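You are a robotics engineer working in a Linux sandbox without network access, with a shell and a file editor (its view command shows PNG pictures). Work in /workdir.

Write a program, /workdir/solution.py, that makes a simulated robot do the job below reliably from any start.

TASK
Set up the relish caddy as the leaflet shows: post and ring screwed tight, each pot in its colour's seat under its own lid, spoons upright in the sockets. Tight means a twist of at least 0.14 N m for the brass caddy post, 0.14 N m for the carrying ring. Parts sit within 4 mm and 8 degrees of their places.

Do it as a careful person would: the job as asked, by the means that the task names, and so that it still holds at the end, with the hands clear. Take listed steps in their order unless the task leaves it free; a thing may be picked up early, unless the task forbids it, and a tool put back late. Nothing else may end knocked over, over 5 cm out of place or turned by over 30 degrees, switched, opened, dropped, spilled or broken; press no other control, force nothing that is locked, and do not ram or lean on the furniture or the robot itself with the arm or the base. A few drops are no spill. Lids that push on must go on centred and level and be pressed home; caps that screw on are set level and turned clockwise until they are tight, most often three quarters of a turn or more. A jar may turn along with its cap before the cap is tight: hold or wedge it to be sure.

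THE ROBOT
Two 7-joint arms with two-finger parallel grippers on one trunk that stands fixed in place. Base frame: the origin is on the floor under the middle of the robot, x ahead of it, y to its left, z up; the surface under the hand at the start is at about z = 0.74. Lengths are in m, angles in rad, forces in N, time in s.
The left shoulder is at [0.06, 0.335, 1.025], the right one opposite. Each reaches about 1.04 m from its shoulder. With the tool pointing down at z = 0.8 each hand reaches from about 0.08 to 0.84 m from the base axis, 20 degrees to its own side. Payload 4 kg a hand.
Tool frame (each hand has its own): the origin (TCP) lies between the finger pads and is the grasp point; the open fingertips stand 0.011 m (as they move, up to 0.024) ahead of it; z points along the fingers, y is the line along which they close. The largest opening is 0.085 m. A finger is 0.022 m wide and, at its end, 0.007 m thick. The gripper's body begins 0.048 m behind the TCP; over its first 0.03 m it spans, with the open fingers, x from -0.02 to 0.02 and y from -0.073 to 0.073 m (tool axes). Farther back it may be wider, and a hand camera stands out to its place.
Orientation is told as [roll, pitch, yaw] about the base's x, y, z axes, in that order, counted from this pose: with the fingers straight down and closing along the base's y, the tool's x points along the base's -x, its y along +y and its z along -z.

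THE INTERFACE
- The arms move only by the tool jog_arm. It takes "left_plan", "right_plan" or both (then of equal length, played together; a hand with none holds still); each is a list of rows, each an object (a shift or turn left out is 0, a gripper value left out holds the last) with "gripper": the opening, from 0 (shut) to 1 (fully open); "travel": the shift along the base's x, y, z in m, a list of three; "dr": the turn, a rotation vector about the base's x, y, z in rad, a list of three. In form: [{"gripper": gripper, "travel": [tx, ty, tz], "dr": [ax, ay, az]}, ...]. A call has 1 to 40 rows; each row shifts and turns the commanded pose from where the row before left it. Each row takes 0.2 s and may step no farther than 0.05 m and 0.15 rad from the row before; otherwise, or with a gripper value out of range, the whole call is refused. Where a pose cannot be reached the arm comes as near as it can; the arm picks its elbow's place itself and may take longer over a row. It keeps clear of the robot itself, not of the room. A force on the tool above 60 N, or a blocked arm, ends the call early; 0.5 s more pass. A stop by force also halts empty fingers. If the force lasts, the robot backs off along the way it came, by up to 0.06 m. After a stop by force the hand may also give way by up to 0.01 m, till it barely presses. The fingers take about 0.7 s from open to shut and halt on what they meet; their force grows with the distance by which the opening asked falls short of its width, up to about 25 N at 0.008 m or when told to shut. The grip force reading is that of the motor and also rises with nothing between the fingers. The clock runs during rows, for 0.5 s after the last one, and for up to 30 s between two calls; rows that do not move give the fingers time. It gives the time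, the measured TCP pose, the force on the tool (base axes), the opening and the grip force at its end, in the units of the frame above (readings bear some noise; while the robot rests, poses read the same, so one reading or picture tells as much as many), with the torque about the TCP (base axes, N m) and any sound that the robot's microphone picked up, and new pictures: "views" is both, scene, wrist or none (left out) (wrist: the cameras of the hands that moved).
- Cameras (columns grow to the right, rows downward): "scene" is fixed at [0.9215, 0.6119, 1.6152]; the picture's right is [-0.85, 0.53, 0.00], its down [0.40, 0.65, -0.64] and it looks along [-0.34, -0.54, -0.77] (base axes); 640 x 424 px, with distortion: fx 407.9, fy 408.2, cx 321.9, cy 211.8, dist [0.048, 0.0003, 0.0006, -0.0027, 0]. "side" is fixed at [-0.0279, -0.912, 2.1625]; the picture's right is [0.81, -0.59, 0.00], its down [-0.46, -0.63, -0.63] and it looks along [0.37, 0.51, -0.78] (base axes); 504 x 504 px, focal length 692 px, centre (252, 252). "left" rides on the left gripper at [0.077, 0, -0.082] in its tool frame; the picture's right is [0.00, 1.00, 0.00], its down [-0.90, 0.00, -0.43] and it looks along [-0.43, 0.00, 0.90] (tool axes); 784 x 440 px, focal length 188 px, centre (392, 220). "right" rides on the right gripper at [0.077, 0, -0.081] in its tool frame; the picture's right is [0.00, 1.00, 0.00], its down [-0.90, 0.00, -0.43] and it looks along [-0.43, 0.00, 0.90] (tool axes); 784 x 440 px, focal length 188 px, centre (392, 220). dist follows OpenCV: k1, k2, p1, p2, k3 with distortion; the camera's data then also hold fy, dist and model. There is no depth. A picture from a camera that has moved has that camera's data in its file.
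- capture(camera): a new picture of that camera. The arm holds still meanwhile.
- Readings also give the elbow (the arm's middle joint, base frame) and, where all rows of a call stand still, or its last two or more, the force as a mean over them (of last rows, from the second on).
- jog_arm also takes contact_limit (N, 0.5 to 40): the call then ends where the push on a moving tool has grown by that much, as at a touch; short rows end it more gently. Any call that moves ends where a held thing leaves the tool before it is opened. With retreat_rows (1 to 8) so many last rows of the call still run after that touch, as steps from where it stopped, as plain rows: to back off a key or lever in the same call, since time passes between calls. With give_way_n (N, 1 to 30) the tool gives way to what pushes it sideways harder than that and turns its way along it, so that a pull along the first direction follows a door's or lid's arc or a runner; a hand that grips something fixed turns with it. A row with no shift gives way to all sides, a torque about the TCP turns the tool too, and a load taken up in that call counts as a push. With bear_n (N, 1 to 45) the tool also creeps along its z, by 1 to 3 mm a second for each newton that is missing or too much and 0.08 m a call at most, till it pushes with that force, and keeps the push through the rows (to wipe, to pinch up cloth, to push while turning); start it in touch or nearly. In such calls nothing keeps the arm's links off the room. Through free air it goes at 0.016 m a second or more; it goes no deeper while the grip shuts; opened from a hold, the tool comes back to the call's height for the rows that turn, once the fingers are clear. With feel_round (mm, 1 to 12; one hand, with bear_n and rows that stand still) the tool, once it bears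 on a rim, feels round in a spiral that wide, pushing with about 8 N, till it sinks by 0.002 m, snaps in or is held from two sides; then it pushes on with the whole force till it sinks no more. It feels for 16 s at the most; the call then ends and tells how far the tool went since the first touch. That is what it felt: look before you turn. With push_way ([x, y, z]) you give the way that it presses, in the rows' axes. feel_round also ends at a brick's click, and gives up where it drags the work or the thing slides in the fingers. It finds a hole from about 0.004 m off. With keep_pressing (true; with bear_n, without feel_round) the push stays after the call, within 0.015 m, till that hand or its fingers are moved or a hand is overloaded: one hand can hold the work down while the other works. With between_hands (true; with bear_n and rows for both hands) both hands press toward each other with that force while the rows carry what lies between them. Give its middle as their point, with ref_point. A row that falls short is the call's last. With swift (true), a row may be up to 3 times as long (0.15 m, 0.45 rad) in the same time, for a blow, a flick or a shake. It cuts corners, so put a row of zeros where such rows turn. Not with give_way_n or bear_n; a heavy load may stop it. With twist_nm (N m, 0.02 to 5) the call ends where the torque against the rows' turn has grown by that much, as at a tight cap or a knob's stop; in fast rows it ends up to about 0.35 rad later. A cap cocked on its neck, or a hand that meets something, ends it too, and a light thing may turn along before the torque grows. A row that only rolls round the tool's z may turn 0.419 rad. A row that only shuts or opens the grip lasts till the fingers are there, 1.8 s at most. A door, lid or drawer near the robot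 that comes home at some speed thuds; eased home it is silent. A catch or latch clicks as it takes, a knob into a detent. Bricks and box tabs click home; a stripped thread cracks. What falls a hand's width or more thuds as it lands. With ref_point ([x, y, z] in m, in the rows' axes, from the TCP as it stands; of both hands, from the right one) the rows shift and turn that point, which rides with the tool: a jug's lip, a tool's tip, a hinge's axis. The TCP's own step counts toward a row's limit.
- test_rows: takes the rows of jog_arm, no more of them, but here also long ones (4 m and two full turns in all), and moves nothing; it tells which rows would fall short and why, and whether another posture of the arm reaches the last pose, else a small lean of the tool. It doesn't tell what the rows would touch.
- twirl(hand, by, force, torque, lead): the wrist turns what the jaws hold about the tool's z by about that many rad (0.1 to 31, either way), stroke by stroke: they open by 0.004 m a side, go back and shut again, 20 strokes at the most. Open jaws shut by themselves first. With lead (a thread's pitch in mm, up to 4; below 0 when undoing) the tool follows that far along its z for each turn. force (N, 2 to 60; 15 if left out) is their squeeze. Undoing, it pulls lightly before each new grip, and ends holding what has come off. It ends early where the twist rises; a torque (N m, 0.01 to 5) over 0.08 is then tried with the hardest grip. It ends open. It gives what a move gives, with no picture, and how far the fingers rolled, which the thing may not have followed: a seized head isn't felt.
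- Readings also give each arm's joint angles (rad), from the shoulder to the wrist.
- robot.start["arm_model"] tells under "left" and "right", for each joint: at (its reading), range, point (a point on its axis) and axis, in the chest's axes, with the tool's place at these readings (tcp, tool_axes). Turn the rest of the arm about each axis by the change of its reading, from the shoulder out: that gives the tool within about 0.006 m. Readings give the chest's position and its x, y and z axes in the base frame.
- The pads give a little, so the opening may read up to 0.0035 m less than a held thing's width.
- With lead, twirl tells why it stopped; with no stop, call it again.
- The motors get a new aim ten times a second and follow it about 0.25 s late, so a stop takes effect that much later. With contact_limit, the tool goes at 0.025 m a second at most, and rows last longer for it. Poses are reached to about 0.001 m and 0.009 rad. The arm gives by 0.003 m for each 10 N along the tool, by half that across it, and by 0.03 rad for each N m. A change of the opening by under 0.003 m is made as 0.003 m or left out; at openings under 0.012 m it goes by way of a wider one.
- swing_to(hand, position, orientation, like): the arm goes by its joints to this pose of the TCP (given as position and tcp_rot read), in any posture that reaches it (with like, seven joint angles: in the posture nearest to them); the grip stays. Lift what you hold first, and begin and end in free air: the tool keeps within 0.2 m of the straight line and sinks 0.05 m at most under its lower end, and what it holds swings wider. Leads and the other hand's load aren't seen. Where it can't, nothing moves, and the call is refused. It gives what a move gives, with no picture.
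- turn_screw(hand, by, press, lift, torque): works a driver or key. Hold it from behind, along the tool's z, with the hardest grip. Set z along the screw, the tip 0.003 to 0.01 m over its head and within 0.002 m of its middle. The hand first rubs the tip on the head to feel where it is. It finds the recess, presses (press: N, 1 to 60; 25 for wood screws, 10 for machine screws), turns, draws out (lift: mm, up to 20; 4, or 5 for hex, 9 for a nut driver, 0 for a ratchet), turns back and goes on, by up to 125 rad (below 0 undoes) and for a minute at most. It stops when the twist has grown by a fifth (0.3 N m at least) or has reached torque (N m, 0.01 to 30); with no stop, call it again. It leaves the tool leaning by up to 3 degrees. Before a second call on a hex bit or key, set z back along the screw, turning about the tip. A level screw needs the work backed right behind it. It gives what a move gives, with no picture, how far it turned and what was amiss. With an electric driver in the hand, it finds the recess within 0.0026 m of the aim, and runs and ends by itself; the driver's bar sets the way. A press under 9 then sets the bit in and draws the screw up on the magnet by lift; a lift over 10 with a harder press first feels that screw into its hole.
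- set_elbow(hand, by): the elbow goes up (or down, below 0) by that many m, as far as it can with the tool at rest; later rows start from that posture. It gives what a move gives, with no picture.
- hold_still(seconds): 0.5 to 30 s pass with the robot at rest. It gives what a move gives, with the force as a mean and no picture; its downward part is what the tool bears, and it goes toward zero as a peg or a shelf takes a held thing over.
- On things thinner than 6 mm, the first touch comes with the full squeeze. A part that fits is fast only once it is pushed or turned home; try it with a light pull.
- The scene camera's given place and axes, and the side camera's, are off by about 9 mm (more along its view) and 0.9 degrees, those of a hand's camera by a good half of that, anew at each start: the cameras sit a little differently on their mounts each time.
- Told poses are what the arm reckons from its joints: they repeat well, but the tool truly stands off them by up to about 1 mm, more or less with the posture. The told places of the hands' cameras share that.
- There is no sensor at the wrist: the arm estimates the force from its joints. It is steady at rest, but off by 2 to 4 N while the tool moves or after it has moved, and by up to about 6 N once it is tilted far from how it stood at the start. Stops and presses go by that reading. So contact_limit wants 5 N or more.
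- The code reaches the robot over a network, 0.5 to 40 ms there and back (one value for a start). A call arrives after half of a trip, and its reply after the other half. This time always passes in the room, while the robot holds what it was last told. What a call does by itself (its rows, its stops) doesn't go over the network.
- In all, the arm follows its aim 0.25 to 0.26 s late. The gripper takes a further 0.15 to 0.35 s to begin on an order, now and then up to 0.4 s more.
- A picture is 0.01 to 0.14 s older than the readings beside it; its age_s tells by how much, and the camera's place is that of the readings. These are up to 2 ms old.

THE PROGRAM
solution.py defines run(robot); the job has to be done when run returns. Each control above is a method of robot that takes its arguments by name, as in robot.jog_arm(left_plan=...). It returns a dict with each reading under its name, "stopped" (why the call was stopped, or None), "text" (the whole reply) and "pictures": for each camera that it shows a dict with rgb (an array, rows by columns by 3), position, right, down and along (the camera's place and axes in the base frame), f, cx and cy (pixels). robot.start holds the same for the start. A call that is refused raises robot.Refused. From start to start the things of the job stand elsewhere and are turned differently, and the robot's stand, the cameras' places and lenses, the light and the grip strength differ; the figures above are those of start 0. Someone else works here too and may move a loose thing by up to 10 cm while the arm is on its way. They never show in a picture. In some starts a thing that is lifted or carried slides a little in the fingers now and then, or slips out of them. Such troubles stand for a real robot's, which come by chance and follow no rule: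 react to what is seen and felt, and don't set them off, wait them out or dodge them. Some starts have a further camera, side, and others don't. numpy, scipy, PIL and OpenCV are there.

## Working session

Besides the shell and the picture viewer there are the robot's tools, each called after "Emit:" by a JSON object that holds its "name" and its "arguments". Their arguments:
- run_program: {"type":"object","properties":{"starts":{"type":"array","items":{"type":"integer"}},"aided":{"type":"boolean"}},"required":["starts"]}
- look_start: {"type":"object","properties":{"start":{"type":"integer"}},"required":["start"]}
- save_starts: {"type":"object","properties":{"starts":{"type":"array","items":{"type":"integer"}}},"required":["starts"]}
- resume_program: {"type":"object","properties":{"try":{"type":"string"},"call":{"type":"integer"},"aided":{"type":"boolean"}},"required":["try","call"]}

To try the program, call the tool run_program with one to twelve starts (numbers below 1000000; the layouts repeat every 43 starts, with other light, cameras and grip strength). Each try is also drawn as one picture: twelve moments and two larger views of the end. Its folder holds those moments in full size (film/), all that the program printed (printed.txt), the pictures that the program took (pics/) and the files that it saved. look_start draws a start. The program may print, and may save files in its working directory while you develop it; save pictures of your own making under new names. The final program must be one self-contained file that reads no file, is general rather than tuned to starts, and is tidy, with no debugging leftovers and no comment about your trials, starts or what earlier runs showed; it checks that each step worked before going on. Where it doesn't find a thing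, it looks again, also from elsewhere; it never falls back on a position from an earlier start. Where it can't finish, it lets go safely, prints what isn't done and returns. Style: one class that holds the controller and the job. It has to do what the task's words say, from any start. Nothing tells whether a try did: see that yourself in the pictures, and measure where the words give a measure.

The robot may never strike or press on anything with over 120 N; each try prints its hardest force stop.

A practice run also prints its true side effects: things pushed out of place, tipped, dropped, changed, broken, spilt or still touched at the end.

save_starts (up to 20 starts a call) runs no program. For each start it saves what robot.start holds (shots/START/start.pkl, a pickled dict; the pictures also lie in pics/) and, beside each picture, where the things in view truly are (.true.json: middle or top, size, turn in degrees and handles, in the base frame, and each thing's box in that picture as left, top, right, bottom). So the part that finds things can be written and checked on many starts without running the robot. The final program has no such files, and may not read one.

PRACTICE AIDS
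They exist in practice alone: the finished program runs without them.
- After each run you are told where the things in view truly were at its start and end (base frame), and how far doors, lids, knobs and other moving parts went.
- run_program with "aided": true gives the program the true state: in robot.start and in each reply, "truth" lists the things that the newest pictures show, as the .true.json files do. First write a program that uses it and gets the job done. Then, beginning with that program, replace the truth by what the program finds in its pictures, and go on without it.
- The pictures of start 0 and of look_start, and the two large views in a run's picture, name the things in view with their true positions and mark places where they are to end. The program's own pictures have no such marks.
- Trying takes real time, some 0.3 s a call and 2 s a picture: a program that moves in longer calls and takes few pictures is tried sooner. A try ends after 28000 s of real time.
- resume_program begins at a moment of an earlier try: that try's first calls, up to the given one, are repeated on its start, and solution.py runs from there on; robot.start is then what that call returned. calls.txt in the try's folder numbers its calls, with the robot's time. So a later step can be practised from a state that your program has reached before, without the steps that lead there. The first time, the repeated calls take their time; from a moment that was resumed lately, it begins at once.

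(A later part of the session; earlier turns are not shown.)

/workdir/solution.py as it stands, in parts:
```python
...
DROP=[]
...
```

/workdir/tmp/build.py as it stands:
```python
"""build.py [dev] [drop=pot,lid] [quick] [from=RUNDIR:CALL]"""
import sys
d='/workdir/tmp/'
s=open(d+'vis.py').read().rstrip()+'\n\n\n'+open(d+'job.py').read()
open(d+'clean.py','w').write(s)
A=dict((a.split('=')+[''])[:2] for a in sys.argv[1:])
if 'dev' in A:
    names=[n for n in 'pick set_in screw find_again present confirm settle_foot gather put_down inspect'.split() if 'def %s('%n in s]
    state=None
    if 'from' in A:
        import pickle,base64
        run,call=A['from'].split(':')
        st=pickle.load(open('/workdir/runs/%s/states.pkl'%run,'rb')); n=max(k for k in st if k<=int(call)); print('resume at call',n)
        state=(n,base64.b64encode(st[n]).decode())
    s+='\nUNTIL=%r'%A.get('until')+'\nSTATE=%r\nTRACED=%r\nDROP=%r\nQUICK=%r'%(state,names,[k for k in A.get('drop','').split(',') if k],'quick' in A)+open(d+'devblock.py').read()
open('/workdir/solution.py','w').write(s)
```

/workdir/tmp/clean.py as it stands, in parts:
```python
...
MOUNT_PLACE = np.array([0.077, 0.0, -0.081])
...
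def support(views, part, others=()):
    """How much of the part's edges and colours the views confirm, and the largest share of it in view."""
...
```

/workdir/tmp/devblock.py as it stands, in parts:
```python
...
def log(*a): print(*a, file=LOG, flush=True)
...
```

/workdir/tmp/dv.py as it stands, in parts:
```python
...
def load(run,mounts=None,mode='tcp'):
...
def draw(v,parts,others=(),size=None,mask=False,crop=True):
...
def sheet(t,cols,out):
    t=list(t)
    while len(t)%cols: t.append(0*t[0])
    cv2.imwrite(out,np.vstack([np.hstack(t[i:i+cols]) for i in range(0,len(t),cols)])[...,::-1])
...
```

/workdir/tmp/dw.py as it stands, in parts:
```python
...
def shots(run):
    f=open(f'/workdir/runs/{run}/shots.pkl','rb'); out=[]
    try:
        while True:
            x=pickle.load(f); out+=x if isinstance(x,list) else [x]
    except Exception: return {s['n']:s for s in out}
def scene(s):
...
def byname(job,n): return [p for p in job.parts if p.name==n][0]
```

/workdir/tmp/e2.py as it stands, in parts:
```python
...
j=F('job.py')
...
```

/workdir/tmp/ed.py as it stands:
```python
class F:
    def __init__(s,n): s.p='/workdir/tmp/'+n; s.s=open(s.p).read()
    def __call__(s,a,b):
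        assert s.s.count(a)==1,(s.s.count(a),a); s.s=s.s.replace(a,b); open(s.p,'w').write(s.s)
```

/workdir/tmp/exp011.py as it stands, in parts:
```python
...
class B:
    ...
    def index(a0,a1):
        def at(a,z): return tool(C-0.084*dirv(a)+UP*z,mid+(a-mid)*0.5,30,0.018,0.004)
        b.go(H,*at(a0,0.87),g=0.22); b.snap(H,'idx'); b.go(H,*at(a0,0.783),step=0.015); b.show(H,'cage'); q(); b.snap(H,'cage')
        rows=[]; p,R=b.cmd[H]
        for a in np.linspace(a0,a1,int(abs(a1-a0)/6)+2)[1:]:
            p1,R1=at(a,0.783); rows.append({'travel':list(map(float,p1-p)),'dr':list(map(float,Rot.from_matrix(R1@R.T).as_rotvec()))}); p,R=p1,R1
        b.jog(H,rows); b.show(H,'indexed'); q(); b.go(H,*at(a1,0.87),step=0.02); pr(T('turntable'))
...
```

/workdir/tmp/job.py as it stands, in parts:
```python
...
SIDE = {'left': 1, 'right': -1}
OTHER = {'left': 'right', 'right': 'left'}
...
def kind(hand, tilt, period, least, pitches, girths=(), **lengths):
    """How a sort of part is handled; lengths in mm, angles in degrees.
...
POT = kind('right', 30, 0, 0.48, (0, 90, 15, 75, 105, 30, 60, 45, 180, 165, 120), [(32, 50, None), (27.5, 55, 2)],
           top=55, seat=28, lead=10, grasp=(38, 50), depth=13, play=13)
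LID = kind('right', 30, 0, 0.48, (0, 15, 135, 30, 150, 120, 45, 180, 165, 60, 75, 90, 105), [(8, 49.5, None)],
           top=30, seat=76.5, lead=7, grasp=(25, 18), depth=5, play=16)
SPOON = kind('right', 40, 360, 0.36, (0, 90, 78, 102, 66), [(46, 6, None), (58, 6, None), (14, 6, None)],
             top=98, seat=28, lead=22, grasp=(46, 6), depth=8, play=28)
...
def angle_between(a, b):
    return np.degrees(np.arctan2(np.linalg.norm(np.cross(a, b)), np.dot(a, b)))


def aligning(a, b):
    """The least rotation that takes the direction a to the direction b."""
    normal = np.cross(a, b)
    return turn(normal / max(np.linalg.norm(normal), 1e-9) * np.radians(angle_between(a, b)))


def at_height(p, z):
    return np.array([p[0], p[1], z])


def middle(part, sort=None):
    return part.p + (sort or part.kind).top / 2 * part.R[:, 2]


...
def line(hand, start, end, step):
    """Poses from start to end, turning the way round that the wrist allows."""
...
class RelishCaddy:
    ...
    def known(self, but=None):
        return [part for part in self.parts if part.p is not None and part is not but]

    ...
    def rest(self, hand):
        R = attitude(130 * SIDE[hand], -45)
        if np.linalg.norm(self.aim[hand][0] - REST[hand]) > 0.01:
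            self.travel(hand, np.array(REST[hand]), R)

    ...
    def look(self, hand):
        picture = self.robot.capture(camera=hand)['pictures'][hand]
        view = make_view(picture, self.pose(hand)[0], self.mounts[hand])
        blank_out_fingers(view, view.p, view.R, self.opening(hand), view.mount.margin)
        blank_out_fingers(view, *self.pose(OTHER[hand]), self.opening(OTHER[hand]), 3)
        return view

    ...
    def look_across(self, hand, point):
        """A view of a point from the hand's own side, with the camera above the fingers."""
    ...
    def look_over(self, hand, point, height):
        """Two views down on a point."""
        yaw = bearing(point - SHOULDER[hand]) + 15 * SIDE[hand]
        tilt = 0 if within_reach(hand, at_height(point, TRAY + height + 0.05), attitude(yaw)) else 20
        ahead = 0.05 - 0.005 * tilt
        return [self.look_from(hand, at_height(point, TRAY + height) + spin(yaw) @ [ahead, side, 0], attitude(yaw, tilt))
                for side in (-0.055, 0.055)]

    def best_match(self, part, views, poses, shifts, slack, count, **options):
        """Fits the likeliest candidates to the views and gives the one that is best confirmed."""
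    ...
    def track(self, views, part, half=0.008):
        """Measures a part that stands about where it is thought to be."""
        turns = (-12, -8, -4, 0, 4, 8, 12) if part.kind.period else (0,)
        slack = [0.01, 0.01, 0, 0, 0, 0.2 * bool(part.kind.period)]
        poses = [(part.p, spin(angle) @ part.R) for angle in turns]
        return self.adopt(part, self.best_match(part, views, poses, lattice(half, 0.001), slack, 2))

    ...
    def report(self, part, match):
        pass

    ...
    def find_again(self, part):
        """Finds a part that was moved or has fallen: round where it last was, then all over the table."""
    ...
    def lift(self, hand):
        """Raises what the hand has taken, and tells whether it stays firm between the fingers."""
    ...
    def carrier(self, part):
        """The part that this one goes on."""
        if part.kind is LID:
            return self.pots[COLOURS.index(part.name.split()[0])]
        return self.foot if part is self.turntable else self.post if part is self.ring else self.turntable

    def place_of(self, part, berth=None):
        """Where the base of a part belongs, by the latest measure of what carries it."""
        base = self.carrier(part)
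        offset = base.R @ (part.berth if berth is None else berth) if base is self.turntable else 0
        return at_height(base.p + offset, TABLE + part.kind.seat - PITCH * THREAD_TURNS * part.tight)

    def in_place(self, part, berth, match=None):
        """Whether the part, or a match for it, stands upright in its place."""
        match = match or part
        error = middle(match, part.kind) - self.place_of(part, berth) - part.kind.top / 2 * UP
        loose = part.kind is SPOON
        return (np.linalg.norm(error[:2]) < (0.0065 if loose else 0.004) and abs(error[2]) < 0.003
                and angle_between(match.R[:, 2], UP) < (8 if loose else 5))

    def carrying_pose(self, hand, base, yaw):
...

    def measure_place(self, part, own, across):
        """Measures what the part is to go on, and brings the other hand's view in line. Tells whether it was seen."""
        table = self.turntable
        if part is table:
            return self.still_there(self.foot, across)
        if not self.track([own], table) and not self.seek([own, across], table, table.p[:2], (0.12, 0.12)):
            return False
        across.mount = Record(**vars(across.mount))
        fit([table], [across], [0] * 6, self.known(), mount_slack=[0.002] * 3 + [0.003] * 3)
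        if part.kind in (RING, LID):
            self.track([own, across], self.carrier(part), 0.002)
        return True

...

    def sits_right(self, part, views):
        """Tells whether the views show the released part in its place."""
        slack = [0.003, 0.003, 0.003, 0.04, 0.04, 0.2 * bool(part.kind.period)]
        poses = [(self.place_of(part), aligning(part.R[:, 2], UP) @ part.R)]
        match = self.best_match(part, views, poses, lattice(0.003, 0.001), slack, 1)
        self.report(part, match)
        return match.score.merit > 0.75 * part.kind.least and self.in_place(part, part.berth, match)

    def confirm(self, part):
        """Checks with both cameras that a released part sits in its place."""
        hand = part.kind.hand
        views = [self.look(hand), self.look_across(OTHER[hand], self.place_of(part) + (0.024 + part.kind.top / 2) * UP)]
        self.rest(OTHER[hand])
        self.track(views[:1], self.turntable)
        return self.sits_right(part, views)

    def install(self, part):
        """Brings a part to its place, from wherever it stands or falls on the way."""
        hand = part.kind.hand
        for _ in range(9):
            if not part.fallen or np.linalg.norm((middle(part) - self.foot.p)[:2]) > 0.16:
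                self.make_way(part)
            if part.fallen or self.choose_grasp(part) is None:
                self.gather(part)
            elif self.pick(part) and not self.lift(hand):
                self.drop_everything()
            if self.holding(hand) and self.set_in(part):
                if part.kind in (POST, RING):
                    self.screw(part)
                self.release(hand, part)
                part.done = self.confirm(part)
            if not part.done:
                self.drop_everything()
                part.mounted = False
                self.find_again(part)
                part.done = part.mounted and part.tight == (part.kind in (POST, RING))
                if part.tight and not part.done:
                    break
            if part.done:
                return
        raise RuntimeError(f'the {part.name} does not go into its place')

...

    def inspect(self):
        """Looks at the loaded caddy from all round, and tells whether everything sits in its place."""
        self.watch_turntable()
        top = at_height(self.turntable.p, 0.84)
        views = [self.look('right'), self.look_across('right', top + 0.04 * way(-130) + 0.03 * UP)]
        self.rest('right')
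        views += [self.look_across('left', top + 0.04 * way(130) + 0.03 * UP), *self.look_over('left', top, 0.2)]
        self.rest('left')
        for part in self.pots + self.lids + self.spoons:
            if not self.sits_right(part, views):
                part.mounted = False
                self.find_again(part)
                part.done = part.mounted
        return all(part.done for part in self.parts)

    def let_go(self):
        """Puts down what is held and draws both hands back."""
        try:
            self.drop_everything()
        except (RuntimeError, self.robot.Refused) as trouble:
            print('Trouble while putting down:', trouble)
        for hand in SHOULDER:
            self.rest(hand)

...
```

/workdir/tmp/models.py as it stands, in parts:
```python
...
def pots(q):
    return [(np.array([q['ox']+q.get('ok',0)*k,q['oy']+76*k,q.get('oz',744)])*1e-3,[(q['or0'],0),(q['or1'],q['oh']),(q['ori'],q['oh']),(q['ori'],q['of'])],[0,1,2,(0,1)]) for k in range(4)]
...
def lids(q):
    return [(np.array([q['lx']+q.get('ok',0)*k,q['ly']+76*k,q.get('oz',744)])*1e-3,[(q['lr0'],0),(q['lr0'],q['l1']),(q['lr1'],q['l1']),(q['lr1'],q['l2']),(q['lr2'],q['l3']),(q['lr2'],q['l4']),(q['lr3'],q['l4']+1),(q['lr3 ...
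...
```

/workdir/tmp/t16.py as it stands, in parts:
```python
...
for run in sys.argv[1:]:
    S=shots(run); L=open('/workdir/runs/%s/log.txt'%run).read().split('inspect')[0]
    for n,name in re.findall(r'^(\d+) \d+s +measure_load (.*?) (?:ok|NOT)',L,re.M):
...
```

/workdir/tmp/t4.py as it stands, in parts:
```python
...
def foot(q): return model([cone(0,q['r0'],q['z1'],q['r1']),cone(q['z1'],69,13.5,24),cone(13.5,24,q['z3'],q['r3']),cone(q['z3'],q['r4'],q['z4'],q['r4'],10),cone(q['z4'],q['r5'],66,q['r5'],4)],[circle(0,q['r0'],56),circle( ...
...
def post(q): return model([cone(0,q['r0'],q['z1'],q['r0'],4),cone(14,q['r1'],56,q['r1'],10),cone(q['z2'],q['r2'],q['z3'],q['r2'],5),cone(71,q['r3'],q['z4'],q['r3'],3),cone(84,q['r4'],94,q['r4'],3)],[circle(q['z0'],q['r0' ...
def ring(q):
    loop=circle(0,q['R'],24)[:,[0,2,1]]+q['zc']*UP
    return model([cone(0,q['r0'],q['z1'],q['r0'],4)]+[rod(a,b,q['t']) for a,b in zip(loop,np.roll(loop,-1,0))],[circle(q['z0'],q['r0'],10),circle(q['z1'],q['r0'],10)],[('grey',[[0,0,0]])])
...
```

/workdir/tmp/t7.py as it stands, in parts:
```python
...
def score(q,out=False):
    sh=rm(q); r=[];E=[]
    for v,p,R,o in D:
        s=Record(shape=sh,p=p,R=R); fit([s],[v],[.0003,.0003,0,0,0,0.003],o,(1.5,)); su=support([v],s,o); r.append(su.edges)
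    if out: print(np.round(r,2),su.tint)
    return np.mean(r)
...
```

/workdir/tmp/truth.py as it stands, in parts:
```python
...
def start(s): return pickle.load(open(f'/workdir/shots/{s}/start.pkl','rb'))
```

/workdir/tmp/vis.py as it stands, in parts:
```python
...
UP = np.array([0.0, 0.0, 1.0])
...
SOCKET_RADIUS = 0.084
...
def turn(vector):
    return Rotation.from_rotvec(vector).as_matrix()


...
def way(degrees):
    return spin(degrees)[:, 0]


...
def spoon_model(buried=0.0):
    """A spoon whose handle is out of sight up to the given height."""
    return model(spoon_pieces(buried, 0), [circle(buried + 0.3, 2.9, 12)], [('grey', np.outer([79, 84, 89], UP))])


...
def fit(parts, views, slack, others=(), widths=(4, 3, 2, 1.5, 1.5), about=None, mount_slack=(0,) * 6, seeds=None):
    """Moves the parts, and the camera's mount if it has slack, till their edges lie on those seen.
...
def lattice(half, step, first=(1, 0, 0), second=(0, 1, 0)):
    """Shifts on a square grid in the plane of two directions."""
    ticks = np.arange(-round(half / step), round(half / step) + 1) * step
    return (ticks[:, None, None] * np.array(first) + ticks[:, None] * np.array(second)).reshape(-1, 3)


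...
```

View /workdir/tmp/a.png

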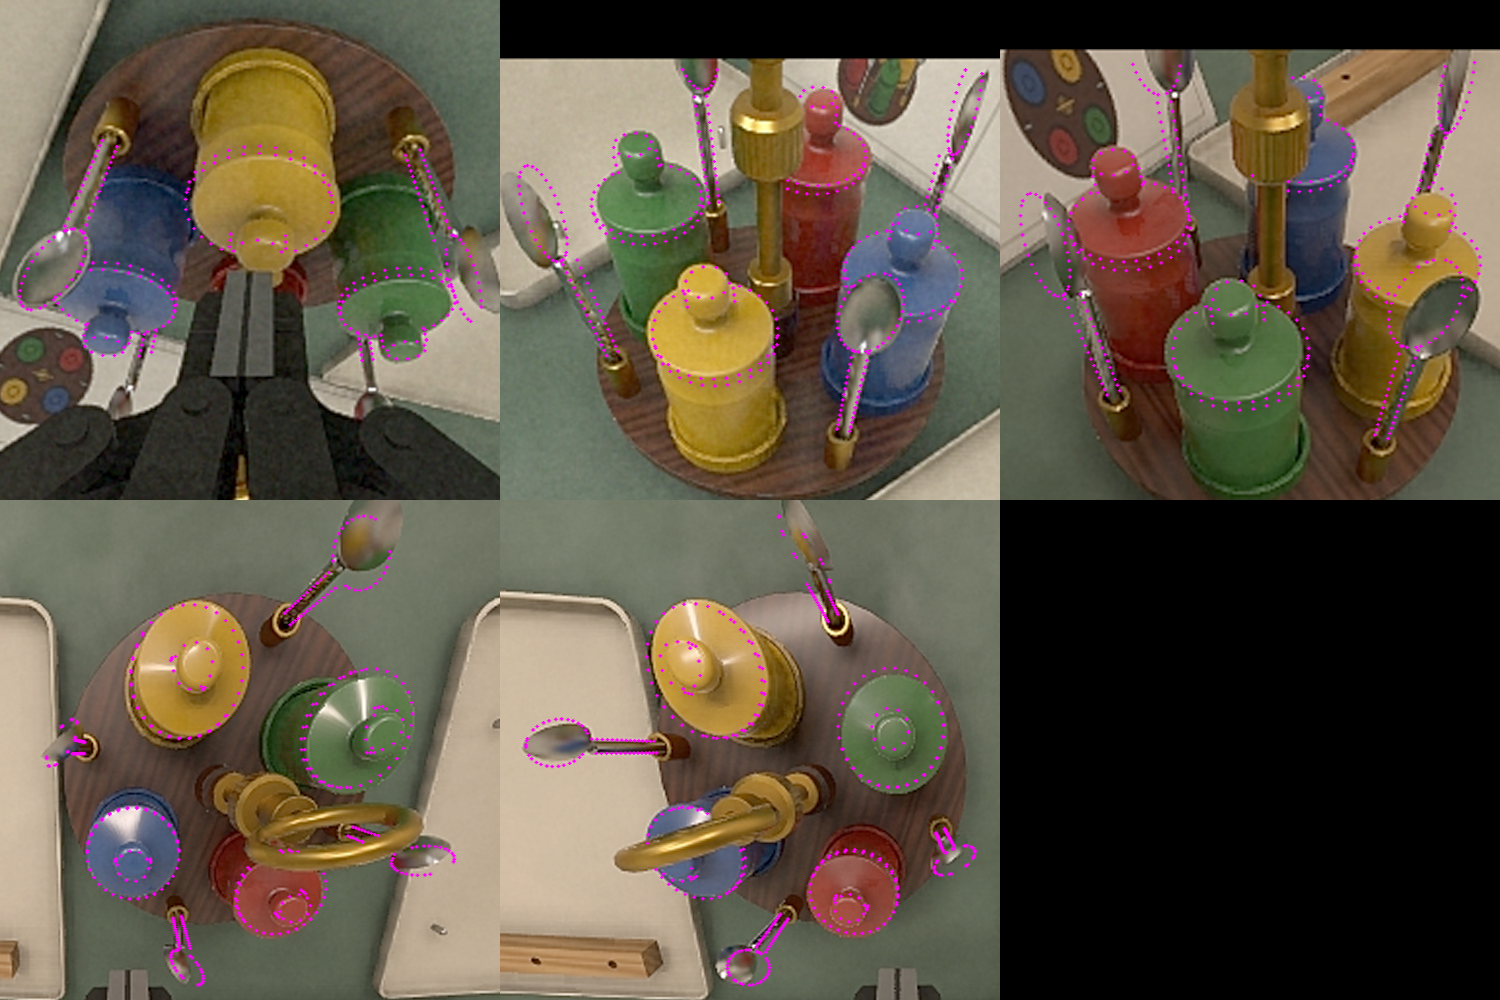

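```bash
cd /workdir/tmp; cat > e5.py <<'E'
import sys; sys.path.insert(0,'/workdir/tmp')
from ed import F
v=F('vis.py'); j=F('job.py')
j("""        across.mount = Record(**vars(across.mount))
        fit([table], [across], [0] * 6, self.known(), mount_slack=[0.002] * 3 + [0.003] * 3)
""","""        self.line_up(across)
""")
j("""    def measure_place(self, part, own, across):
        \"\"\"Measures what the part is to go on, and brings the other hand's view in line. Tells whether it was seen.\"\"\"
""","""    def line_up(self, view):
        \"\"\"Shifts a view by the little that it differs from the one in which the turntable was measured.\"\"\"
        view.mount = Record(**vars(view.mount))
        fit([self.turntable], [view], [0] * 6, self.known(), mount_slack=[0.002] * 3 + [0.003] * 3)
        return view

    def measure_place(self, part, own, across):
        \"\"\"Measures what the part is to go on, and tells whether it was seen.\"\"\"
""")
j("""        loose = part.kind is SPOON
        return (np.linalg.norm(error[:2]) < (0.0065 if loose else 0.004) and abs(error[2]) < 0.003
                and angle_between(match.R[:, 2], UP) < (8 if loose else 5))
""","""        level = angle_between(match.R[:, 2], UP) < (8 if part.kind is SPOON else 5)
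        return level and abs(error[2]) < 0.003 and np.linalg.norm(error[:2]) < 0.007
""")
a=j.s.index("    def sits_right("); b=j.s.index("    def install(")
j(j.s[a:b],'''    def sits_right(self, part, views):
        """Tells whether the views show the released part in its place; a spoon may lean in its socket."""
        slack = [0.003, 0.003, 0.003, 0.04, 0.04, 0.2 * bool(part.kind.period)]
        leans = [np.zeros(3)] + [0.06 * way(heading) for heading in range(0, 360, 60) if part.kind is SPOON]
        poses = [(self.place_of(part), turn(lean) @ aligning(part.R[:, 2], UP) @ part.R) for lean in leans]
        match = self.best_match(part, views, poses, lattice(0.002, 0.001), slack, 3)
        self.report(part, match)
        return match.score.merit > 0.7 * part.kind.least and self.in_place(part, part.berth, match)

    def confirm(self, part):
        """Checks with both cameras that a released part sits in its place."""
        hand = part.kind.hand
        own = self.look(hand)
        across = self.look_across(OTHER[hand], self.place_of(part) + (0.024 + part.kind.top / 2) * UP)
        self.rest(OTHER[hand])
        self.track([own], self.turntable)
        return self.sits_right(part, [own, self.line_up(across)])

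''')
E
python3 e5.py; python3 build.py dev; cat > t17.py <<'E'
from dw import *
import re,sys,glob
def hook(job,out):
    def rep(part,m):
        sc=m.score
        if not hasattr(m,'p'): out.append('%s none'%part.name); return
        out.append('%s %.2f=%.2f/%.2f/%.2f %s %.1f'%(part.name,sc.merit,sc.edges,sc.tint,sc.share,np.round(1e3*(middle(m,part.kind)-job.place_of(part)-part.kind.top/2*UP),1),angle_between(m.R[:,2],UP))); job.m=sc.merit
    job.report=rep
for run in sys.argv[1:]:
    S=shots(run); L=open('/workdir/runs/%s/log.txt'%run).read()
    n0=int(re.search(r'^(\d+) \d+s inspect',L,re.M).group(1)); ks=[k for k in sorted(S) if k>n0][:6]
    job,v=scene(S[ks[-1]]); job.foot.mounted=True; job.post.tight=job.ring.tight=True; views=[scene(S[k])[1] for k in ks[1:]]
    job.track(views[-2:],job.turntable)
    for v in views: job.line_up(v)
    out=[]; hook(job,out)
    for p in job.lids+job.spoons:
        ok=job.sits_right(p,views)
        if not ok or job.m<p.kind.least: print(run,'inspect',ok,out[-1])
    for n,name in re.findall(r'^(\d+) \d+s confirm (.*)',L,re.M):
        ks=[k for k in sorted(S) if k>int(n)][:2]; job,own=scene(S[ks[0]]); a=scene(S[ks[1]])[1]; p=byname(job,name); hook(job,out)
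        job.foot.mounted=True; job.post.tight=job.ring.tight=True
        job.track([own],job.turntable); ok=job.sits_right(p,[own,job.line_up(a)])
        e=1e3*abs(float(out[-1].split(']')[0].split()[-1]))
        if not ok or job.m<p.kind.least or e>1900: print(run,'confirm',ok,out[-1])
        if p.kind is POT:
            q=[l for l in job.lids if job.carrier(l) is p][0]; q.mounted=True; ok=job.sits_right(q,[own,a])
            if ok or job.m>.25: print(run,'   absent',ok,out[-1])
        if p.kind is LID:
            q=job.spoons[0]; q.mounted=True; q.shape=spoon_model()
            for b in sorted([SOCKET_RADIUS*way(90*k) for k in range(4)],key=lambda b:np.linalg.norm(b-p.berth))[:2]:
                q.berth=b; ok=job.sits_right(q,[own,a])
                if ok : print(run,'   absent',ok,out[-1])
E
(python3 t17.py 019_start8 019_start10 019_start11 > o1.txt 2>&1 &  python3 t17.py 019_start12 019_start13 > o2.txt 2>&1; wait); cat o1.txt o2.txt
```

```text
019_start8 inspect False spoon 2 0.22=0.49/0.26/0.72 [-2.2 -2.1  0.4] 4.4
019_start8    absent False yellow lid 0.32=0.34/0.66/1.00 [-2.2  1.  -0. ] 2.4
019_start10 inspect True spoon 2 0.29=0.29/0.70/0.76 [-2.9 -0.3  1. ] 1.0
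019_start10    absent False yellow lid 0.33=0.34/0.67/1.00 [-2.5  1.2 -0.2] 4.7
019_start10 confirm True red lid 0.44=0.44/0.72/1.00 [0.8 0.1 1.4] 0.7
019_start10 confirm True blue lid 0.47=0.47/0.71/1.00 [-0.1 -0.9  1.5] 0.9
019_start10 confirm True green lid 0.45=0.45/0.76/0.95 [ 2.1 -0.3  0.1] 1.0
019_start11    absent False green lid 0.27=0.33/0.56/1.00 [-1.5  2.4 -0.6] 3.4
019_start11    absent False red lid 0.30=0.37/0.55/1.00 [ 1.2 -0.7 -0.1] 2.2
019_start11    absent True yellow lid 0.38=0.38/0.77/1.00 [-0.1  1.5 -1.4] 4.4
019_start12 inspect False spoon 2 0.24=0.46/0.33/0.74 [-1.   2.6  0.2] 4.0
019_start12    absent False yellow lid 0.28=0.32/0.60/1.00 [-3.8  2.1  0.2] 2.8
019_start12 confirm True red lid 0.43=0.43/0.90/1.00 [ 1.3 -0.3  0.8] 1.2
019_start12 confirm True green lid 0.44=0.44/0.81/1.00 [0.2 0.4 0.7] 1.0
019_start13 inspect False spoon 2 0.22=0.44/0.31/0.72 [-3.5  0.9 -0. ] 3.4
```

```bash
cd /workdir/tmp; cat > e6.py <<'E'
import sys; sys.path.insert(0,'/workdir/tmp')
from ed import F
v=F('vis.py'); j=F('job.py')
j("""        return match.score.merit > 0.7 * part.kind.least and self.in_place(part, part.berth, match)
""","""        if not match.score.merit:
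            return False
        evidence = match.score.edges if part.kind is SPOON else match.score.merit
        return evidence > 0.75 * part.kind.least and self.in_place(part, part.berth, match)
""")
j('''        """Tells whether the views show the released part in its place; a spoon may lean in its socket."""''',
'''        """Tells whether the views show the part in its place. A spoon may lean, and mirrors the colours round it."""''')
j("""        return self.sits_right(part, [own, self.line_up(across)])
""","""        return self.sits_right(part, [own, self.line_up(across)]) or self.sits_right(part, self.look_round(middle(part)))
""")
j("""    def confirm(self, part):
""","""    def look_round(self, point):
        \"\"\"Views of a point on the caddy from both sides and from above, lined up with each other.\"\"\"
        views = []
        for hand in 'right', 'left':
            self.rest(OTHER[hand])
            views.append(self.look_across(hand, point + 0.04 * way(130 * SIDE[hand]) + 0.03 * UP))
        views += self.look_over('left', point, 0.2)
        if not self.track(views[-2:], self.turntable):
            self.find_again(self.turntable)
        self.rest('left')
        return [self.line_up(view) for view in views]

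    def confirm(self, part):
""")
a=j.s.index("    def inspect("); b=j.s.index("    def let_go(")
j(j.s[a:b],'''    def inspect(self):
        """Tells whether the whole load still sits in its place; a lid that does so vouches for its pot."""
        views = self.look_round(at_height(self.turntable.p, 0.84))
        for part in self.spoons + self.lids + self.pots:
            if part.kind is POT and self.lids[self.pots.index(part)].done:
                continue
            if not (self.sits_right(part, views) or self.sits_right(part, self.look_round(middle(part)))):
                part.mounted = False
                self.find_again(part)
                part.done = part.mounted
        return all(part.done for part in self.parts)

''')
E
python3 e6.py; python3 build.py dev; sed -i 's/views=\[scene(S\[k\])\[1\] for k in ks\[1:\]\]/views=[scene(S[k])[1] for k in ks[2:]]/; s/if ok : print/if ok or float(out[-1].split("=")[-1][:4] if "=" in out[-1] else 0)>.2: print/' t17.py; (python3 t17.py 019_start8 019_start10 019_start11 > o1.txt 2>&1 &  python3 t17.py 019_start12 019_start13 > o2.txt 2>&1; wait); cat o1.txt o2.txt | grep -v "absent.*lid"
```

```text
019_start8 inspect True spoon 2 0.20=0.48/0.23/0.72 [-2.2 -2.   0.4] 4.5
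019_start8 inspect True spoon 3 0.36=0.54/0.43/0.76 [-0.7 -3.1  1.2] 4.4
019_start8    absent False spoon 1 0.23=0.23/0.77/0.77 [-6.4 -2.7  1.5] 4.1
019_start10 inspect True spoon 2 0.29=0.29/0.70/0.76 [-2.9 -0.4  1. ] 1.1
019_start10 confirm True red lid 0.44=0.44/0.72/1.00 [0.8 0.1 1.4] 0.7
019_start10 confirm True blue lid 0.47=0.47/0.71/1.00 [-0.1 -0.9  1.5] 0.9
019_start10    absent False spoon 1 0.20=0.23/0.60/0.67 [ 6.  -2.7 -0.3] 4.5
019_start10 confirm True green lid 0.45=0.45/0.76/0.95 [ 2.1 -0.3  0.1] 1.0
019_start11    absent False spoon 1 0.19=0.23/0.56/0.75 [-0.8 -4.3  0.6] 3.9
019_start11    absent False spoon 1 0.18=0.27/0.45/0.74 [-5.1 -3.1 -0.7] 4.4
019_start11    absent False spoon 1 0.22=0.22/0.97/0.73 [-4.6 -0.8 -2.6] 4.1
019_start12 inspect True spoon 2 0.25=0.46/0.33/0.74 [-1.   2.6  0.2] 4.0
019_start12    absent False spoon 1 0.18=0.23/0.54/0.74 [-1.5  0.4 -0.3] 5.3
019_start12 confirm True red lid 0.43=0.43/0.90/1.00 [ 1.3 -0.3  0.8] 1.2
019_start12 confirm True green lid 0.44=0.44/0.81/1.00 [0.2 0.4 0.7] 1.0
019_start12    absent False spoon 1 0.22=0.22/0.97/0.75 [ 7.4 -4.8 -0.5] 5.1
019_start13 inspect True spoon 2 0.21=0.44/0.28/0.72 [-3.5  0.9 -0. ] 3.4
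019_start13    absent False spoon 1 0.24=0.24/0.81/0.74 [-2.8 -3.2  0.3] 3.5
019_start13    absent False spoon 1 0.18=0.22/0.55/0.74 [-3.4  1.4 -0.6] 3.2
019_start13    absent False spoon 1 0.22=0.22/0.79/0.74 [-2.9 -0.5 -2. ] 3.1
019_start13    absent False spoon 1 0.24=0.24/0.70/0.74 [-3.3 -2.   0.2] 4.5
019_start13    absent False spoon 1 0.24=0.24/0.69/0.75 [-2.7 -0.1 -1.3] 2.4
```

```bash
cd /workdir; grep -h "calibrate" runs/019_start*/log.txt; for s in 8 10 11 12 13; do echo == $s; grep -E "track|still_there|sits_right|measure_load" runs/019_start$s/log.txt | sed -n '1,400p' | python3 -c "
import sys,re,numpy as np
D={}
for l in sys.stdin:
    m=re.match(r'\d+ \d+s +(\w+) (?:(?:yellow|red|green|blue) )?(\w+).*? ([\d.]+)/([\d.]+)/([\d.]+)',l)
    if m: D.setdefault(m.group(1)[:5]+' '+m.group(2)[:5],[]).append(float(m.group(3)))
print('; '.join('%s %.2f'%(k,min(v)) for k,v in sorted(D.items())))"; done
```

```text
17 32s calibrate right True [5.0 6.6 -11.4] [-0.13 -0.8   0.42]  err[0.9 -1.9 0.5]
30 89s calibrate left True [1.8 -0.9 5.0] [ 0.17  0.41 -0.52]  err[-0.3 0.1 0.5] dyaw 0.2
19 34s calibrate right True [1.7 2.3 -13.8] [-0.06 -0.63  0.54]  err[-0.7 0.2 0.5]
35 98s calibrate left True [-1.4 1.8 -9.0] [ 0.1  -0.06  0.27]  err[0.2 -0.3 0.5] dyaw 0.5
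17 32s calibrate right True [2.1 -0.1 -7.4] [-0.27  0.24  0.29]  err[-0.7 2.1 0.5]
31 90s calibrate left True [-1.4 1.6 -1.1] [0.02 0.06 0.13]  err[-0.0 0.4 0.5] dyaw 0.2
17 33s calibrate right True [-0.7 5.8 5.1] [ 0.12 -0.09  0.41]  err[0.4 -0.5 0.5]
31 93s calibrate left True [3.4 -2.3 -7.1] [ 0.02 -0.2   0.3 ]  err[-0.0 -0.1 0.5] dyaw -0.1
17 33s calibrate right True [-3.4 5.5 6.4] [-0.15 -0.43 -0.65]  err[0.4 -0.8 0.5]
31 94s calibrate left True [-5.1 2.0 5.6] [-0.32  0.14  0.06]  err[0.3 -0.4 0.5] dyaw -0.4
== 8
measu lid 0.67; measu post 0.60; measu pot 0.72; measu ring 0.68; measu spoon 0.77; measu turnt 0.62; sits_ lid 0.55; sits_ post 0.54; sits_ pot 0.49; sits_ ring 0.61; sits_ spoon 0.62; sits_ turnt 0.68; still foot 0.63; still lid 0.59; still post 0.69; still pot 0.62; still ring 0.70; still spoon 0.66; still turnt 0.66; track foot 0.74; track lid 0.66; track post 0.56; track pot 0.68; track ring 0.69; track spoon 0.58; track turnt 0.37
== 10
measu lid 0.56; measu post 0.53; measu pot 0.69; measu ring 0.55; measu spoon 0.67; measu turnt 0.47; sits_ lid 0.47; sits_ post 0.41; sits_ pot 0.43; sits_ ring 0.48; sits_ spoon 0.60; sits_ turnt 0.51; still foot 0.60; still lid 0.58; still post 0.69; still pot 0.60; still ring 0.73; still spoon 0.60; still turnt 0.70; track foot 0.73; track lid 0.66; track post 0.48; track pot 0.59; track ring 0.70; track spoon 0.59; track turnt 0.29
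== 11
measu lid 0.65; measu post 0.57; measu pot 0.71; measu ring 0.67; measu spoon 0.64; measu turnt 0.64; sits_ lid 0.55; sits_ post 0.60; sits_ pot 0.49; sits_ ring 0.62; sits_ spoon 0.60; sits_ turnt 0.68; still foot 0.78; still lid 0.60; still post 0.63; still pot 0.74; still ring 0.72; still spoon 0.66; still turnt 0.69; track foot 0.75; track lid 0.68; track post 0.55; track pot 0.67; track ring 0.69; track spoon 0.65; track turnt 0.34
== 12
measu lid 0.61; measu post 0.52; measu pot 0.65; measu ring 0.58; measu spoon 0.67; measu turnt 0.49; sits_ lid 0.46; sits_ post 0.47; sits_ pot 0.37; sits_ ring 0.52; sits_ spoon 0.52; sits_ turnt 0.53; still foot 0.69; still lid 0.54; still post 0.69; still pot 0.70; still ring 0.76; still spoon 0.67; still turnt 0.71; track foot 0.73; track lid 0.65; track post 0.53; track pot 0.65; track ring 0.67; track spoon 0.59; track turnt 0.33
== 13
measu lid 0.67; measu post 0.61; measu pot 0.72; measu ring 0.65; measu spoon 0.64; measu turnt 0.68; sits_ lid 0.53; sits_ post 0.64; sits_ pot 0.46; sits_ ring 0.63; sits_ spoon 0.64; sits_ turnt 0.71; still foot 0.75; still lid 0.65; still post 0.69; still pot 0.58; still ring 0.77; still spoon 0.69; still turnt 0.74; track foot 0.73; track lid 0.72; track post 0.55; track pot 0.70; track ring 0.75; track spoon 0.65; track turnt 0.52
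```

```bash
cd /workdir; python3 - <<'E'
import pickle,numpy as np
from collections import Counter
C=Counter(); F=[]
for n in range(46):
    s=pickle.load(open(f'shots/{n}/start.pkl','rb'))
    for h in('left','right'):
        P=s['pictures'][h]; C[tuple(sorted(P))+(P['rgb'].shape,)]+=1; F.append([P['f'],P['cx'],P['cy']])
print(C); print(np.min(F,0),np.max(F,0))
E
cd tmp; cat > t18.py <<'E'
from dw import *
import re
ims=[]
for s in (10,12,13):
    run='019_start%d'%s; S=shots(run); L=open('/workdir/runs/%s/log.txt'%run).read()
    n=int(re.findall(r'^(\d+) \d+s confirm \w+ lid',L,re.M)[-1]); ks=[k for k in sorted(S) if k>n][:2]
    job,own=scene(S[ks[0]]); a=scene(S[ks[1]])[1]; job.foot.mounted=True
    job.track([own],job.turntable); job.line_up(a)
    for v in (own,a): ims.append(draw(v,[job.turntable]+job.lids+[job.post],job.known(),600))
sheet(ims,2,'a.png')
E
python3 t18.py
```

```text
Counter({('age_s', 'along', 'cx', 'cy', 'down', 'f', 'position', 'rgb', 'right', (440, 784, 3)): 92})
[188.4 392.  220. ] [188.4 392.  220. ]
```

View /workdir/tmp/a.png

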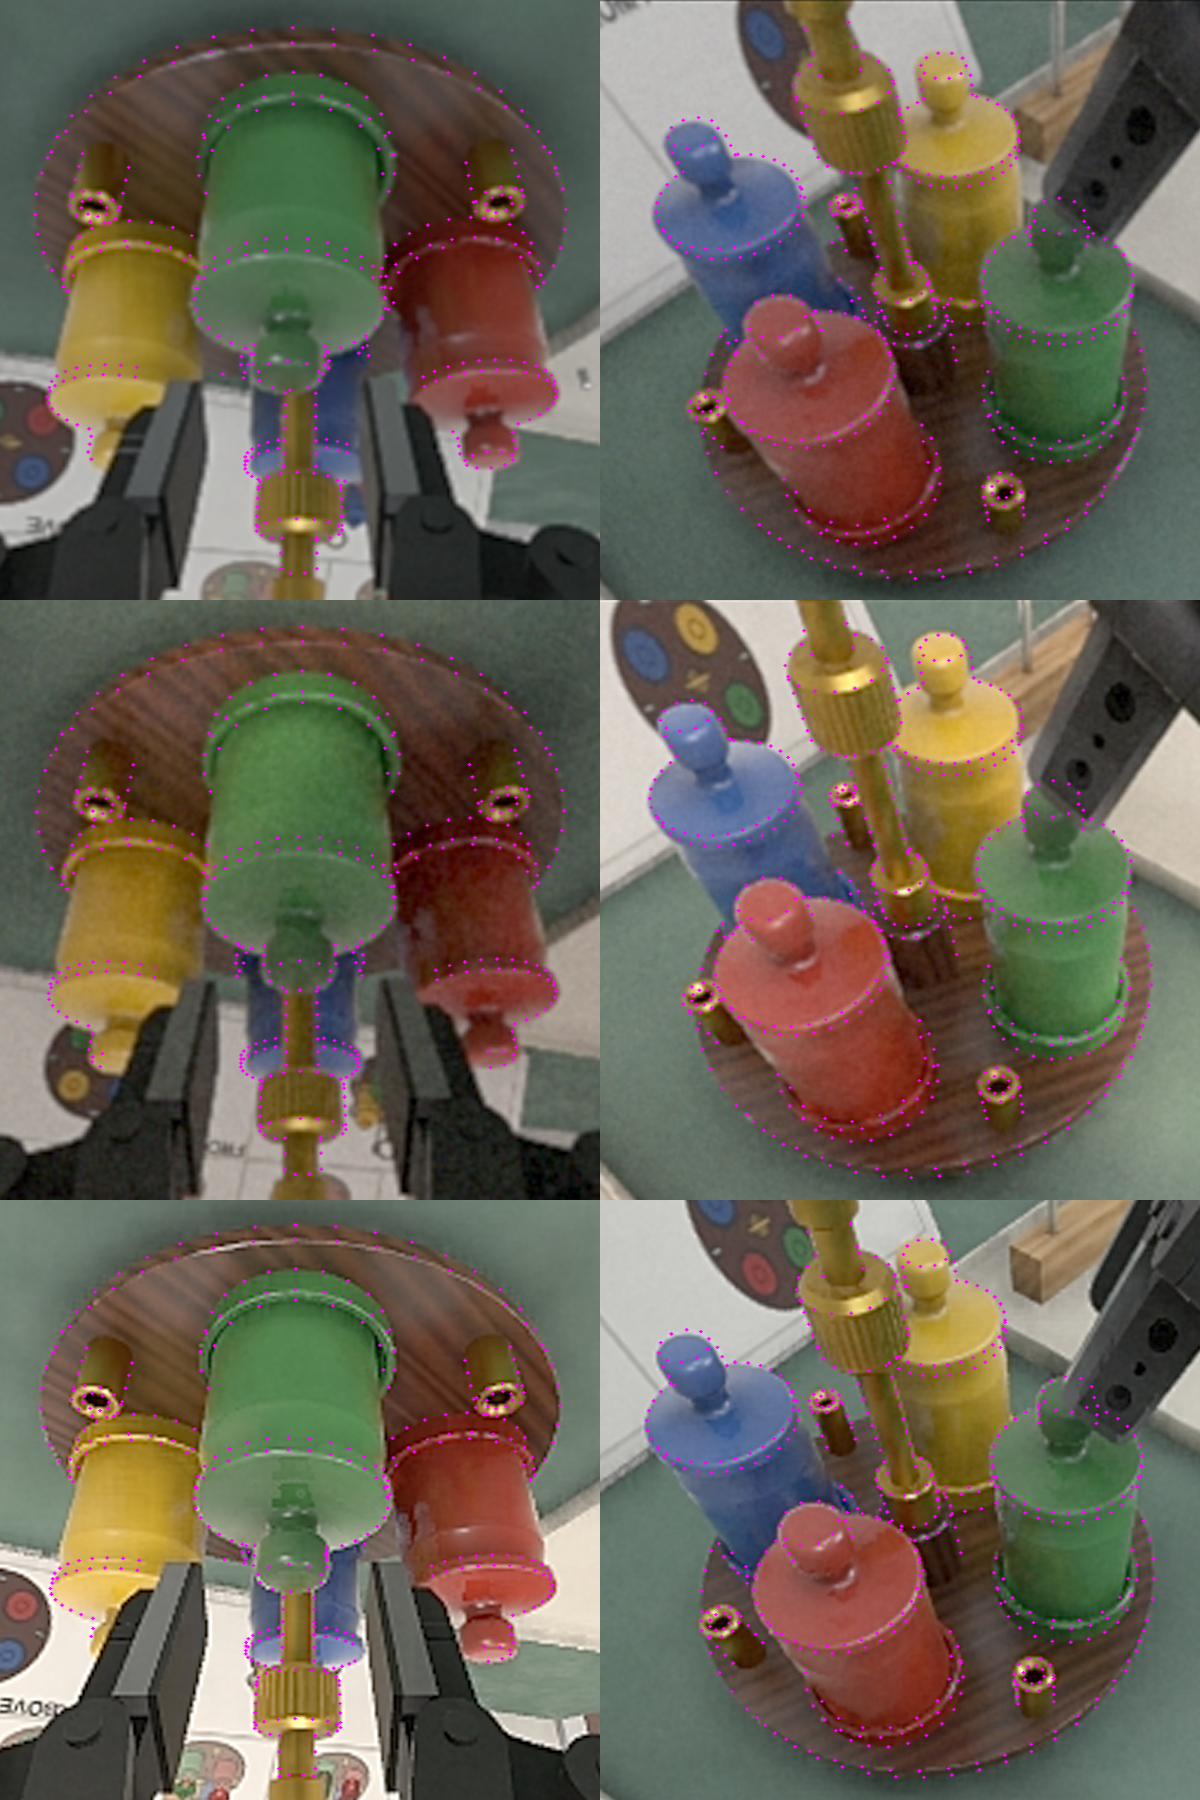

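```bash
cd /workdir/tmp; cat > t19.py <<'E'
from dw import *
import glob,os
for d in sorted(glob.glob('/workdir/runs/01[4-9]_*')):
    run=os.path.basename(d)
    try: S=shots(run)
    except Exception: continue
    if not S: continue
    line=run
    for hand in('right','left'):
        ks=[k for k in sorted(S) if S[k]['hand']==hand][:6]; G=[];E=[]
        later=[k for k in sorted(S) if S[k]['hand']==hand][8:9]
        if not later: continue
        for k in ks:
            s=dict(S[k]); s['mount']=S[later[0]]['mount']; s['parts']=S[later[0]]['parts']; s.pop('loads',None)
            try: job,v=scene(s)
            except Exception as e: continue
            im=v.image; dx,dy=(cv2.Scharr(im,-1,*o)/32 for o in((1,0),(0,1))); g=np.sqrt(cv2.GaussianBlur((dx*dx+dy*dy).sum(2),(0,0),.6))[~v.blind]
            G.append([*np.percentile(g,[30,90,98]),np.median(im[~v.blind])])
            E.append(np.median([support([v],p,job.known()).edges for p in (job.pots+job.lids if hand=='right' else job.parts[:4]) if p.p is not None]))
        if G: line+='  %s g%s e%.2f'%(hand[0],np.round(np.median(G,0),1),np.median(E))
    print(line)
E
python3 t19.py
```

```text
014_start1  r g[ 1.4 14.5 45.1 76.6] e0.74  l g[ 2.2 13.7 38.8 80.9] e0.63
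014_start17  r g[ 1.2 13.4 38.7 75.5] e0.74  l g[ 1.6 16.3 50.  87.8] e0.69
014_start32  r g[ 1.1 14.8 40.4 86.6] e0.73  l g[ 2.  15.7 45.8 97. ] e0.68
014_start6  r g[ 0.9 13.  33.7 80. ] e0.68  l g[ 2.3 12.6 38.3 70.6] e0.65
015_start15  r g[  1.7  19.1  59.  113.3] e0.76  l g[  1.8  19.   56.3 137. ] e0.69
015_start20  r g[ 2.5 15.6 43.9 90.1] e0.72  l g[ 1.  16.3 45.6 92.4] e0.65
015_start23  r g[ 1.3 14.4 40.  88.6] e0.70  l g[  1.1  18.9  57.2 109.4] e0.61
015_start27  r g[  1.3  22.1  62.5 113.9] e0.78  l g[  0.9  19.2  51.8 120.5] e0.61
015_start35  l g[  2.1  17.9  53.2 116.4] e0.66
016_start2  r g[ 2.3 16.2 42.1 93.3] e0.71  l g[ 2.1 16.3 42.  99.3] e0.67
016_start20  r g[ 2.5 15.5 44.  90.1] e0.71  l g[ 1.  16.3 45.8 92.5] e0.65
016_start27  r g[  1.3  22.4  62.3 113.9] e0.78  l g[  0.9  18.3  49.3 114.6] e0.53
016_start30  r g[  1.2  17.7  46.9 100.2] e0.74  l g[ 1.7 16.  46.8 86.7] e0.66
016_start35  r g[  1.3  20.   57.5 113.9] e0.76  l g[  2.2  17.9  52.8 116.5] e0.65
016_start9  r g[  1.2  19.6  56.7 106.6] e0.75  l g[  1.4  17.2  53.  110.5] e0.64
017_start2  r g[ 2.3 16.2 42.3 95. ] e0.71  l g[  2.1  17.9  45.4 108.1] e0.66
017_start20  r g[ 2.5 15.8 44.8 92.2] e0.72  l g[ 1.  17.  46.5 94.1] e0.65
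017_start27  r g[  1.3  21.7  61.1 115.1] e0.77  l g[  0.9  19.1  52.  117. ] e0.61
017_start32  r g[ 1.1 14.6 44.1 84.2] e0.73  l g[  2.   16.1  47.7 100.6] e0.69
017_start9  r g[  1.2  19.3  58.  109.3] e0.75  l g[  1.4  17.   52.5 111.2] e0.67
018_start3  r g[ 1.8 19.4 49.7 99.8] e0.37
018_start4  r g[ 1.6 15.8 48.6 95.7] e0.75  l g[ 1.1 16.  41.9 91.3] e0.62
018_start5  r g[ 1.1 16.6 45.8 99.4] e0.71  l g[  0.9  17.3  47.8 103.1] e0.69
018_start7  r g[  2.2  17.8  46.3 100.2] e0.74  l g[  2.5  22.2  58.6 113.3] e0.66
019_start10  r g[ 0.9 13.4 38.3 84. ] e0.70  l g[  1.9  15.4  40.9 100.3] e0.63
019_start11  r g[  1.7  17.9  51.8 102.5] e0.22  l g[  1.   16.1  49.4 100. ] e0.66
019_start12  r g[ 2.5 14.5 37.5 86.2] e0.69  l g[  2.   18.1  49.3 110.7] e0.63
019_start13  r g[  1.2  18.9  55.2 105.4] e0.77  l g[  1.4  19.3  54.9 111.3] e0.69
019_start8  r g[ 2.5 16.3 46.1 83.9] e0.74  l g[ 1.1 15.9 45.3 78.4] e0.67
```

```bash
cd /workdir; head -24 runs/019_start11/log.txt | cut -c1-140; cd tmp; python3 - <<'E'
from dw import *
S=shots('019_start11'); ks=[k for k in sorted(S) if S[k]['hand']=='right'][:10]; print(ks)
for k in ks: print(k, np.round((S[k]['mount']['p']-MOUNT_PLACE)*1e3,1), S[k]['mount']['margin'], [None if p[1] is None else np.round(p[1],3) for p in S[k]['parts'][4:6]])
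E
```

```text
5 11s      seek yellow pot ok 0.63/0.91/1.00 err[-4.3 -2.6 0.5]
5 11s      seek red pot ok 0.48/0.83/1.00 err[-6.9 -6.0 0.5]
5 11s      seek green pot ok 0.50/0.84/1.00 err[-7.0 -6.7 0.5]
5 11s      seek yellow lid ok 0.63/0.99/1.00 err[-2.9 -3.4 0.0]
5 11s      seek blue lid ok 0.59/0.97/1.00 err[-4.4 -4.2 0.0]
5 11s      seek red lid ok 0.61/0.99/1.00 err[-4.0 -3.2 0.0]
5 11s      seek green lid ok 0.59/0.93/1.00 err[-3.1 -3.1 0.0]
7 15s      seek blue pot ok 0.62/0.83/1.00 err[-3.0 -0.3 0.5]
19 34s calibrate right True [1.7 2.3 -13.8] [-0.06 -0.63  0.54]  err[-0.7 0.2 0.5]
19 34s      seek spoon rack ok 0.59/0.70/1.00
24 63s      seek foot ok 0.68/0.99/1.00 err[-0.5 -2.2 0.5]
24 63s      seek turntable ok 0.73/1.00/1.00 err[-1.5 -1.9 0.5] dyaw 0.7
24 63s      seek post ok 0.57/0.98/1.00 err[-0.6 -0.9 0.0]
26 76s      seek ring ok 0.48/0.72/1.00 err[0.6 2.6 1.0] dyaw -6.1
   | 29 set_elbow left hand out of reach, approached as far as the arm can: row 1
35 98s calibrate left True [-1.4 1.8 -9.0] [ 0.1  -0.06  0.27]  err[0.2 -0.3 0.5] dyaw 0.5
35 98s settle_foot
37 103s      track foot ok 0.75/0.99/0.93 d0.3 err[-0.5 -0.2 0.5]
37 103s pick turntable
39 106s      track turntable ok 0.76/0.99/0.90 d0.2 err[0.3 -0.1 0.5] dyaw 0.5
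42 109s      still_there turntable 0.69/0.99/0.78 d[0.1 0.2 0.0]  err[0.4 0.0 0.5] dyaw 0.5
45 112s      measure_load turntable ok 0.69/0.99/0.70 d0.4 err[-0.2 -0.1 0.2] dyaw 0.6
45 112s set_in turntable
49 121s      still_there foot 0.78/0.97/0.30 d[1.3 0.6 0.0]  err[0.8 0.4 0.5]
[3, 5, 7, 9, 11, 13, 15, 17, 19, 48]
3 [0. 0. 0.] 17 [None, None]
5 [0. 0. 0.] 17 [None, None]
7 [0. 0. 0.] 17 [array([ 0.679, -0.301,  0.744]), None]
9 [0. 0. 0.] 17 [array([ 0.679, -0.301,  0.744]), array([ 0.679, -0.147,  0.744])]
11 [0. 0. 0.] 17 [array([ 0.679, -0.301,  0.744]), array([ 0.679, -0.147,  0.744])]
13 [0. 0. 0.] 17 [array([ 0.679, -0.301,  0.744]), array([ 0.679, -0.147,  0.744])]
15 [0. 0. 0.] 17 [array([ 0.679, -0.301,  0.744]), array([ 0.679, -0.147,  0.744])]
17 [0. 0. 0.] 17 [array([ 0.679, -0.301,  0.744]), array([ 0.679, -0.147,  0.744])]
19 [0. 0. 0.] 17 [array([ 0.679, -0.301,  0.744]), array([ 0.679, -0.147,  0.744])]
48 [  1.7   2.3 -13.8] 7 [array([ 0.683, -0.299,  0.744]), array([ 0.681, -0.147,  0.744])]
```

```bash
cd /workdir; free -m | head -2; python3 - <<'E'
import sys; sys.path.insert(0,'/workdir/tmp')
from ed import F
d=F('devblock.py')
d("k = rnd.randint(1, min(len(poses) - 1, 36));","k = rnd.randint(1, min(len(poses) - 1, rnd.choice([5, 36, 36])));")
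d("    def inspect(s): return True if DROP else super().inspect()","    skipped = False\n    def inspect(s): return True if s.skipped else super().inspect()")
d("print('SKIP', e);","s.skipped = True; print('SKIP', e);")
b=F('build.py'); b("put_down inspect","put_down inspect look_round")
E
python3 tmp/build.py dev "drop=green,red,1,3" quick
```

```text
               total        used        free      shared  buff/cache   available
Mem:            3984         355        2279          13        1581        3629
```

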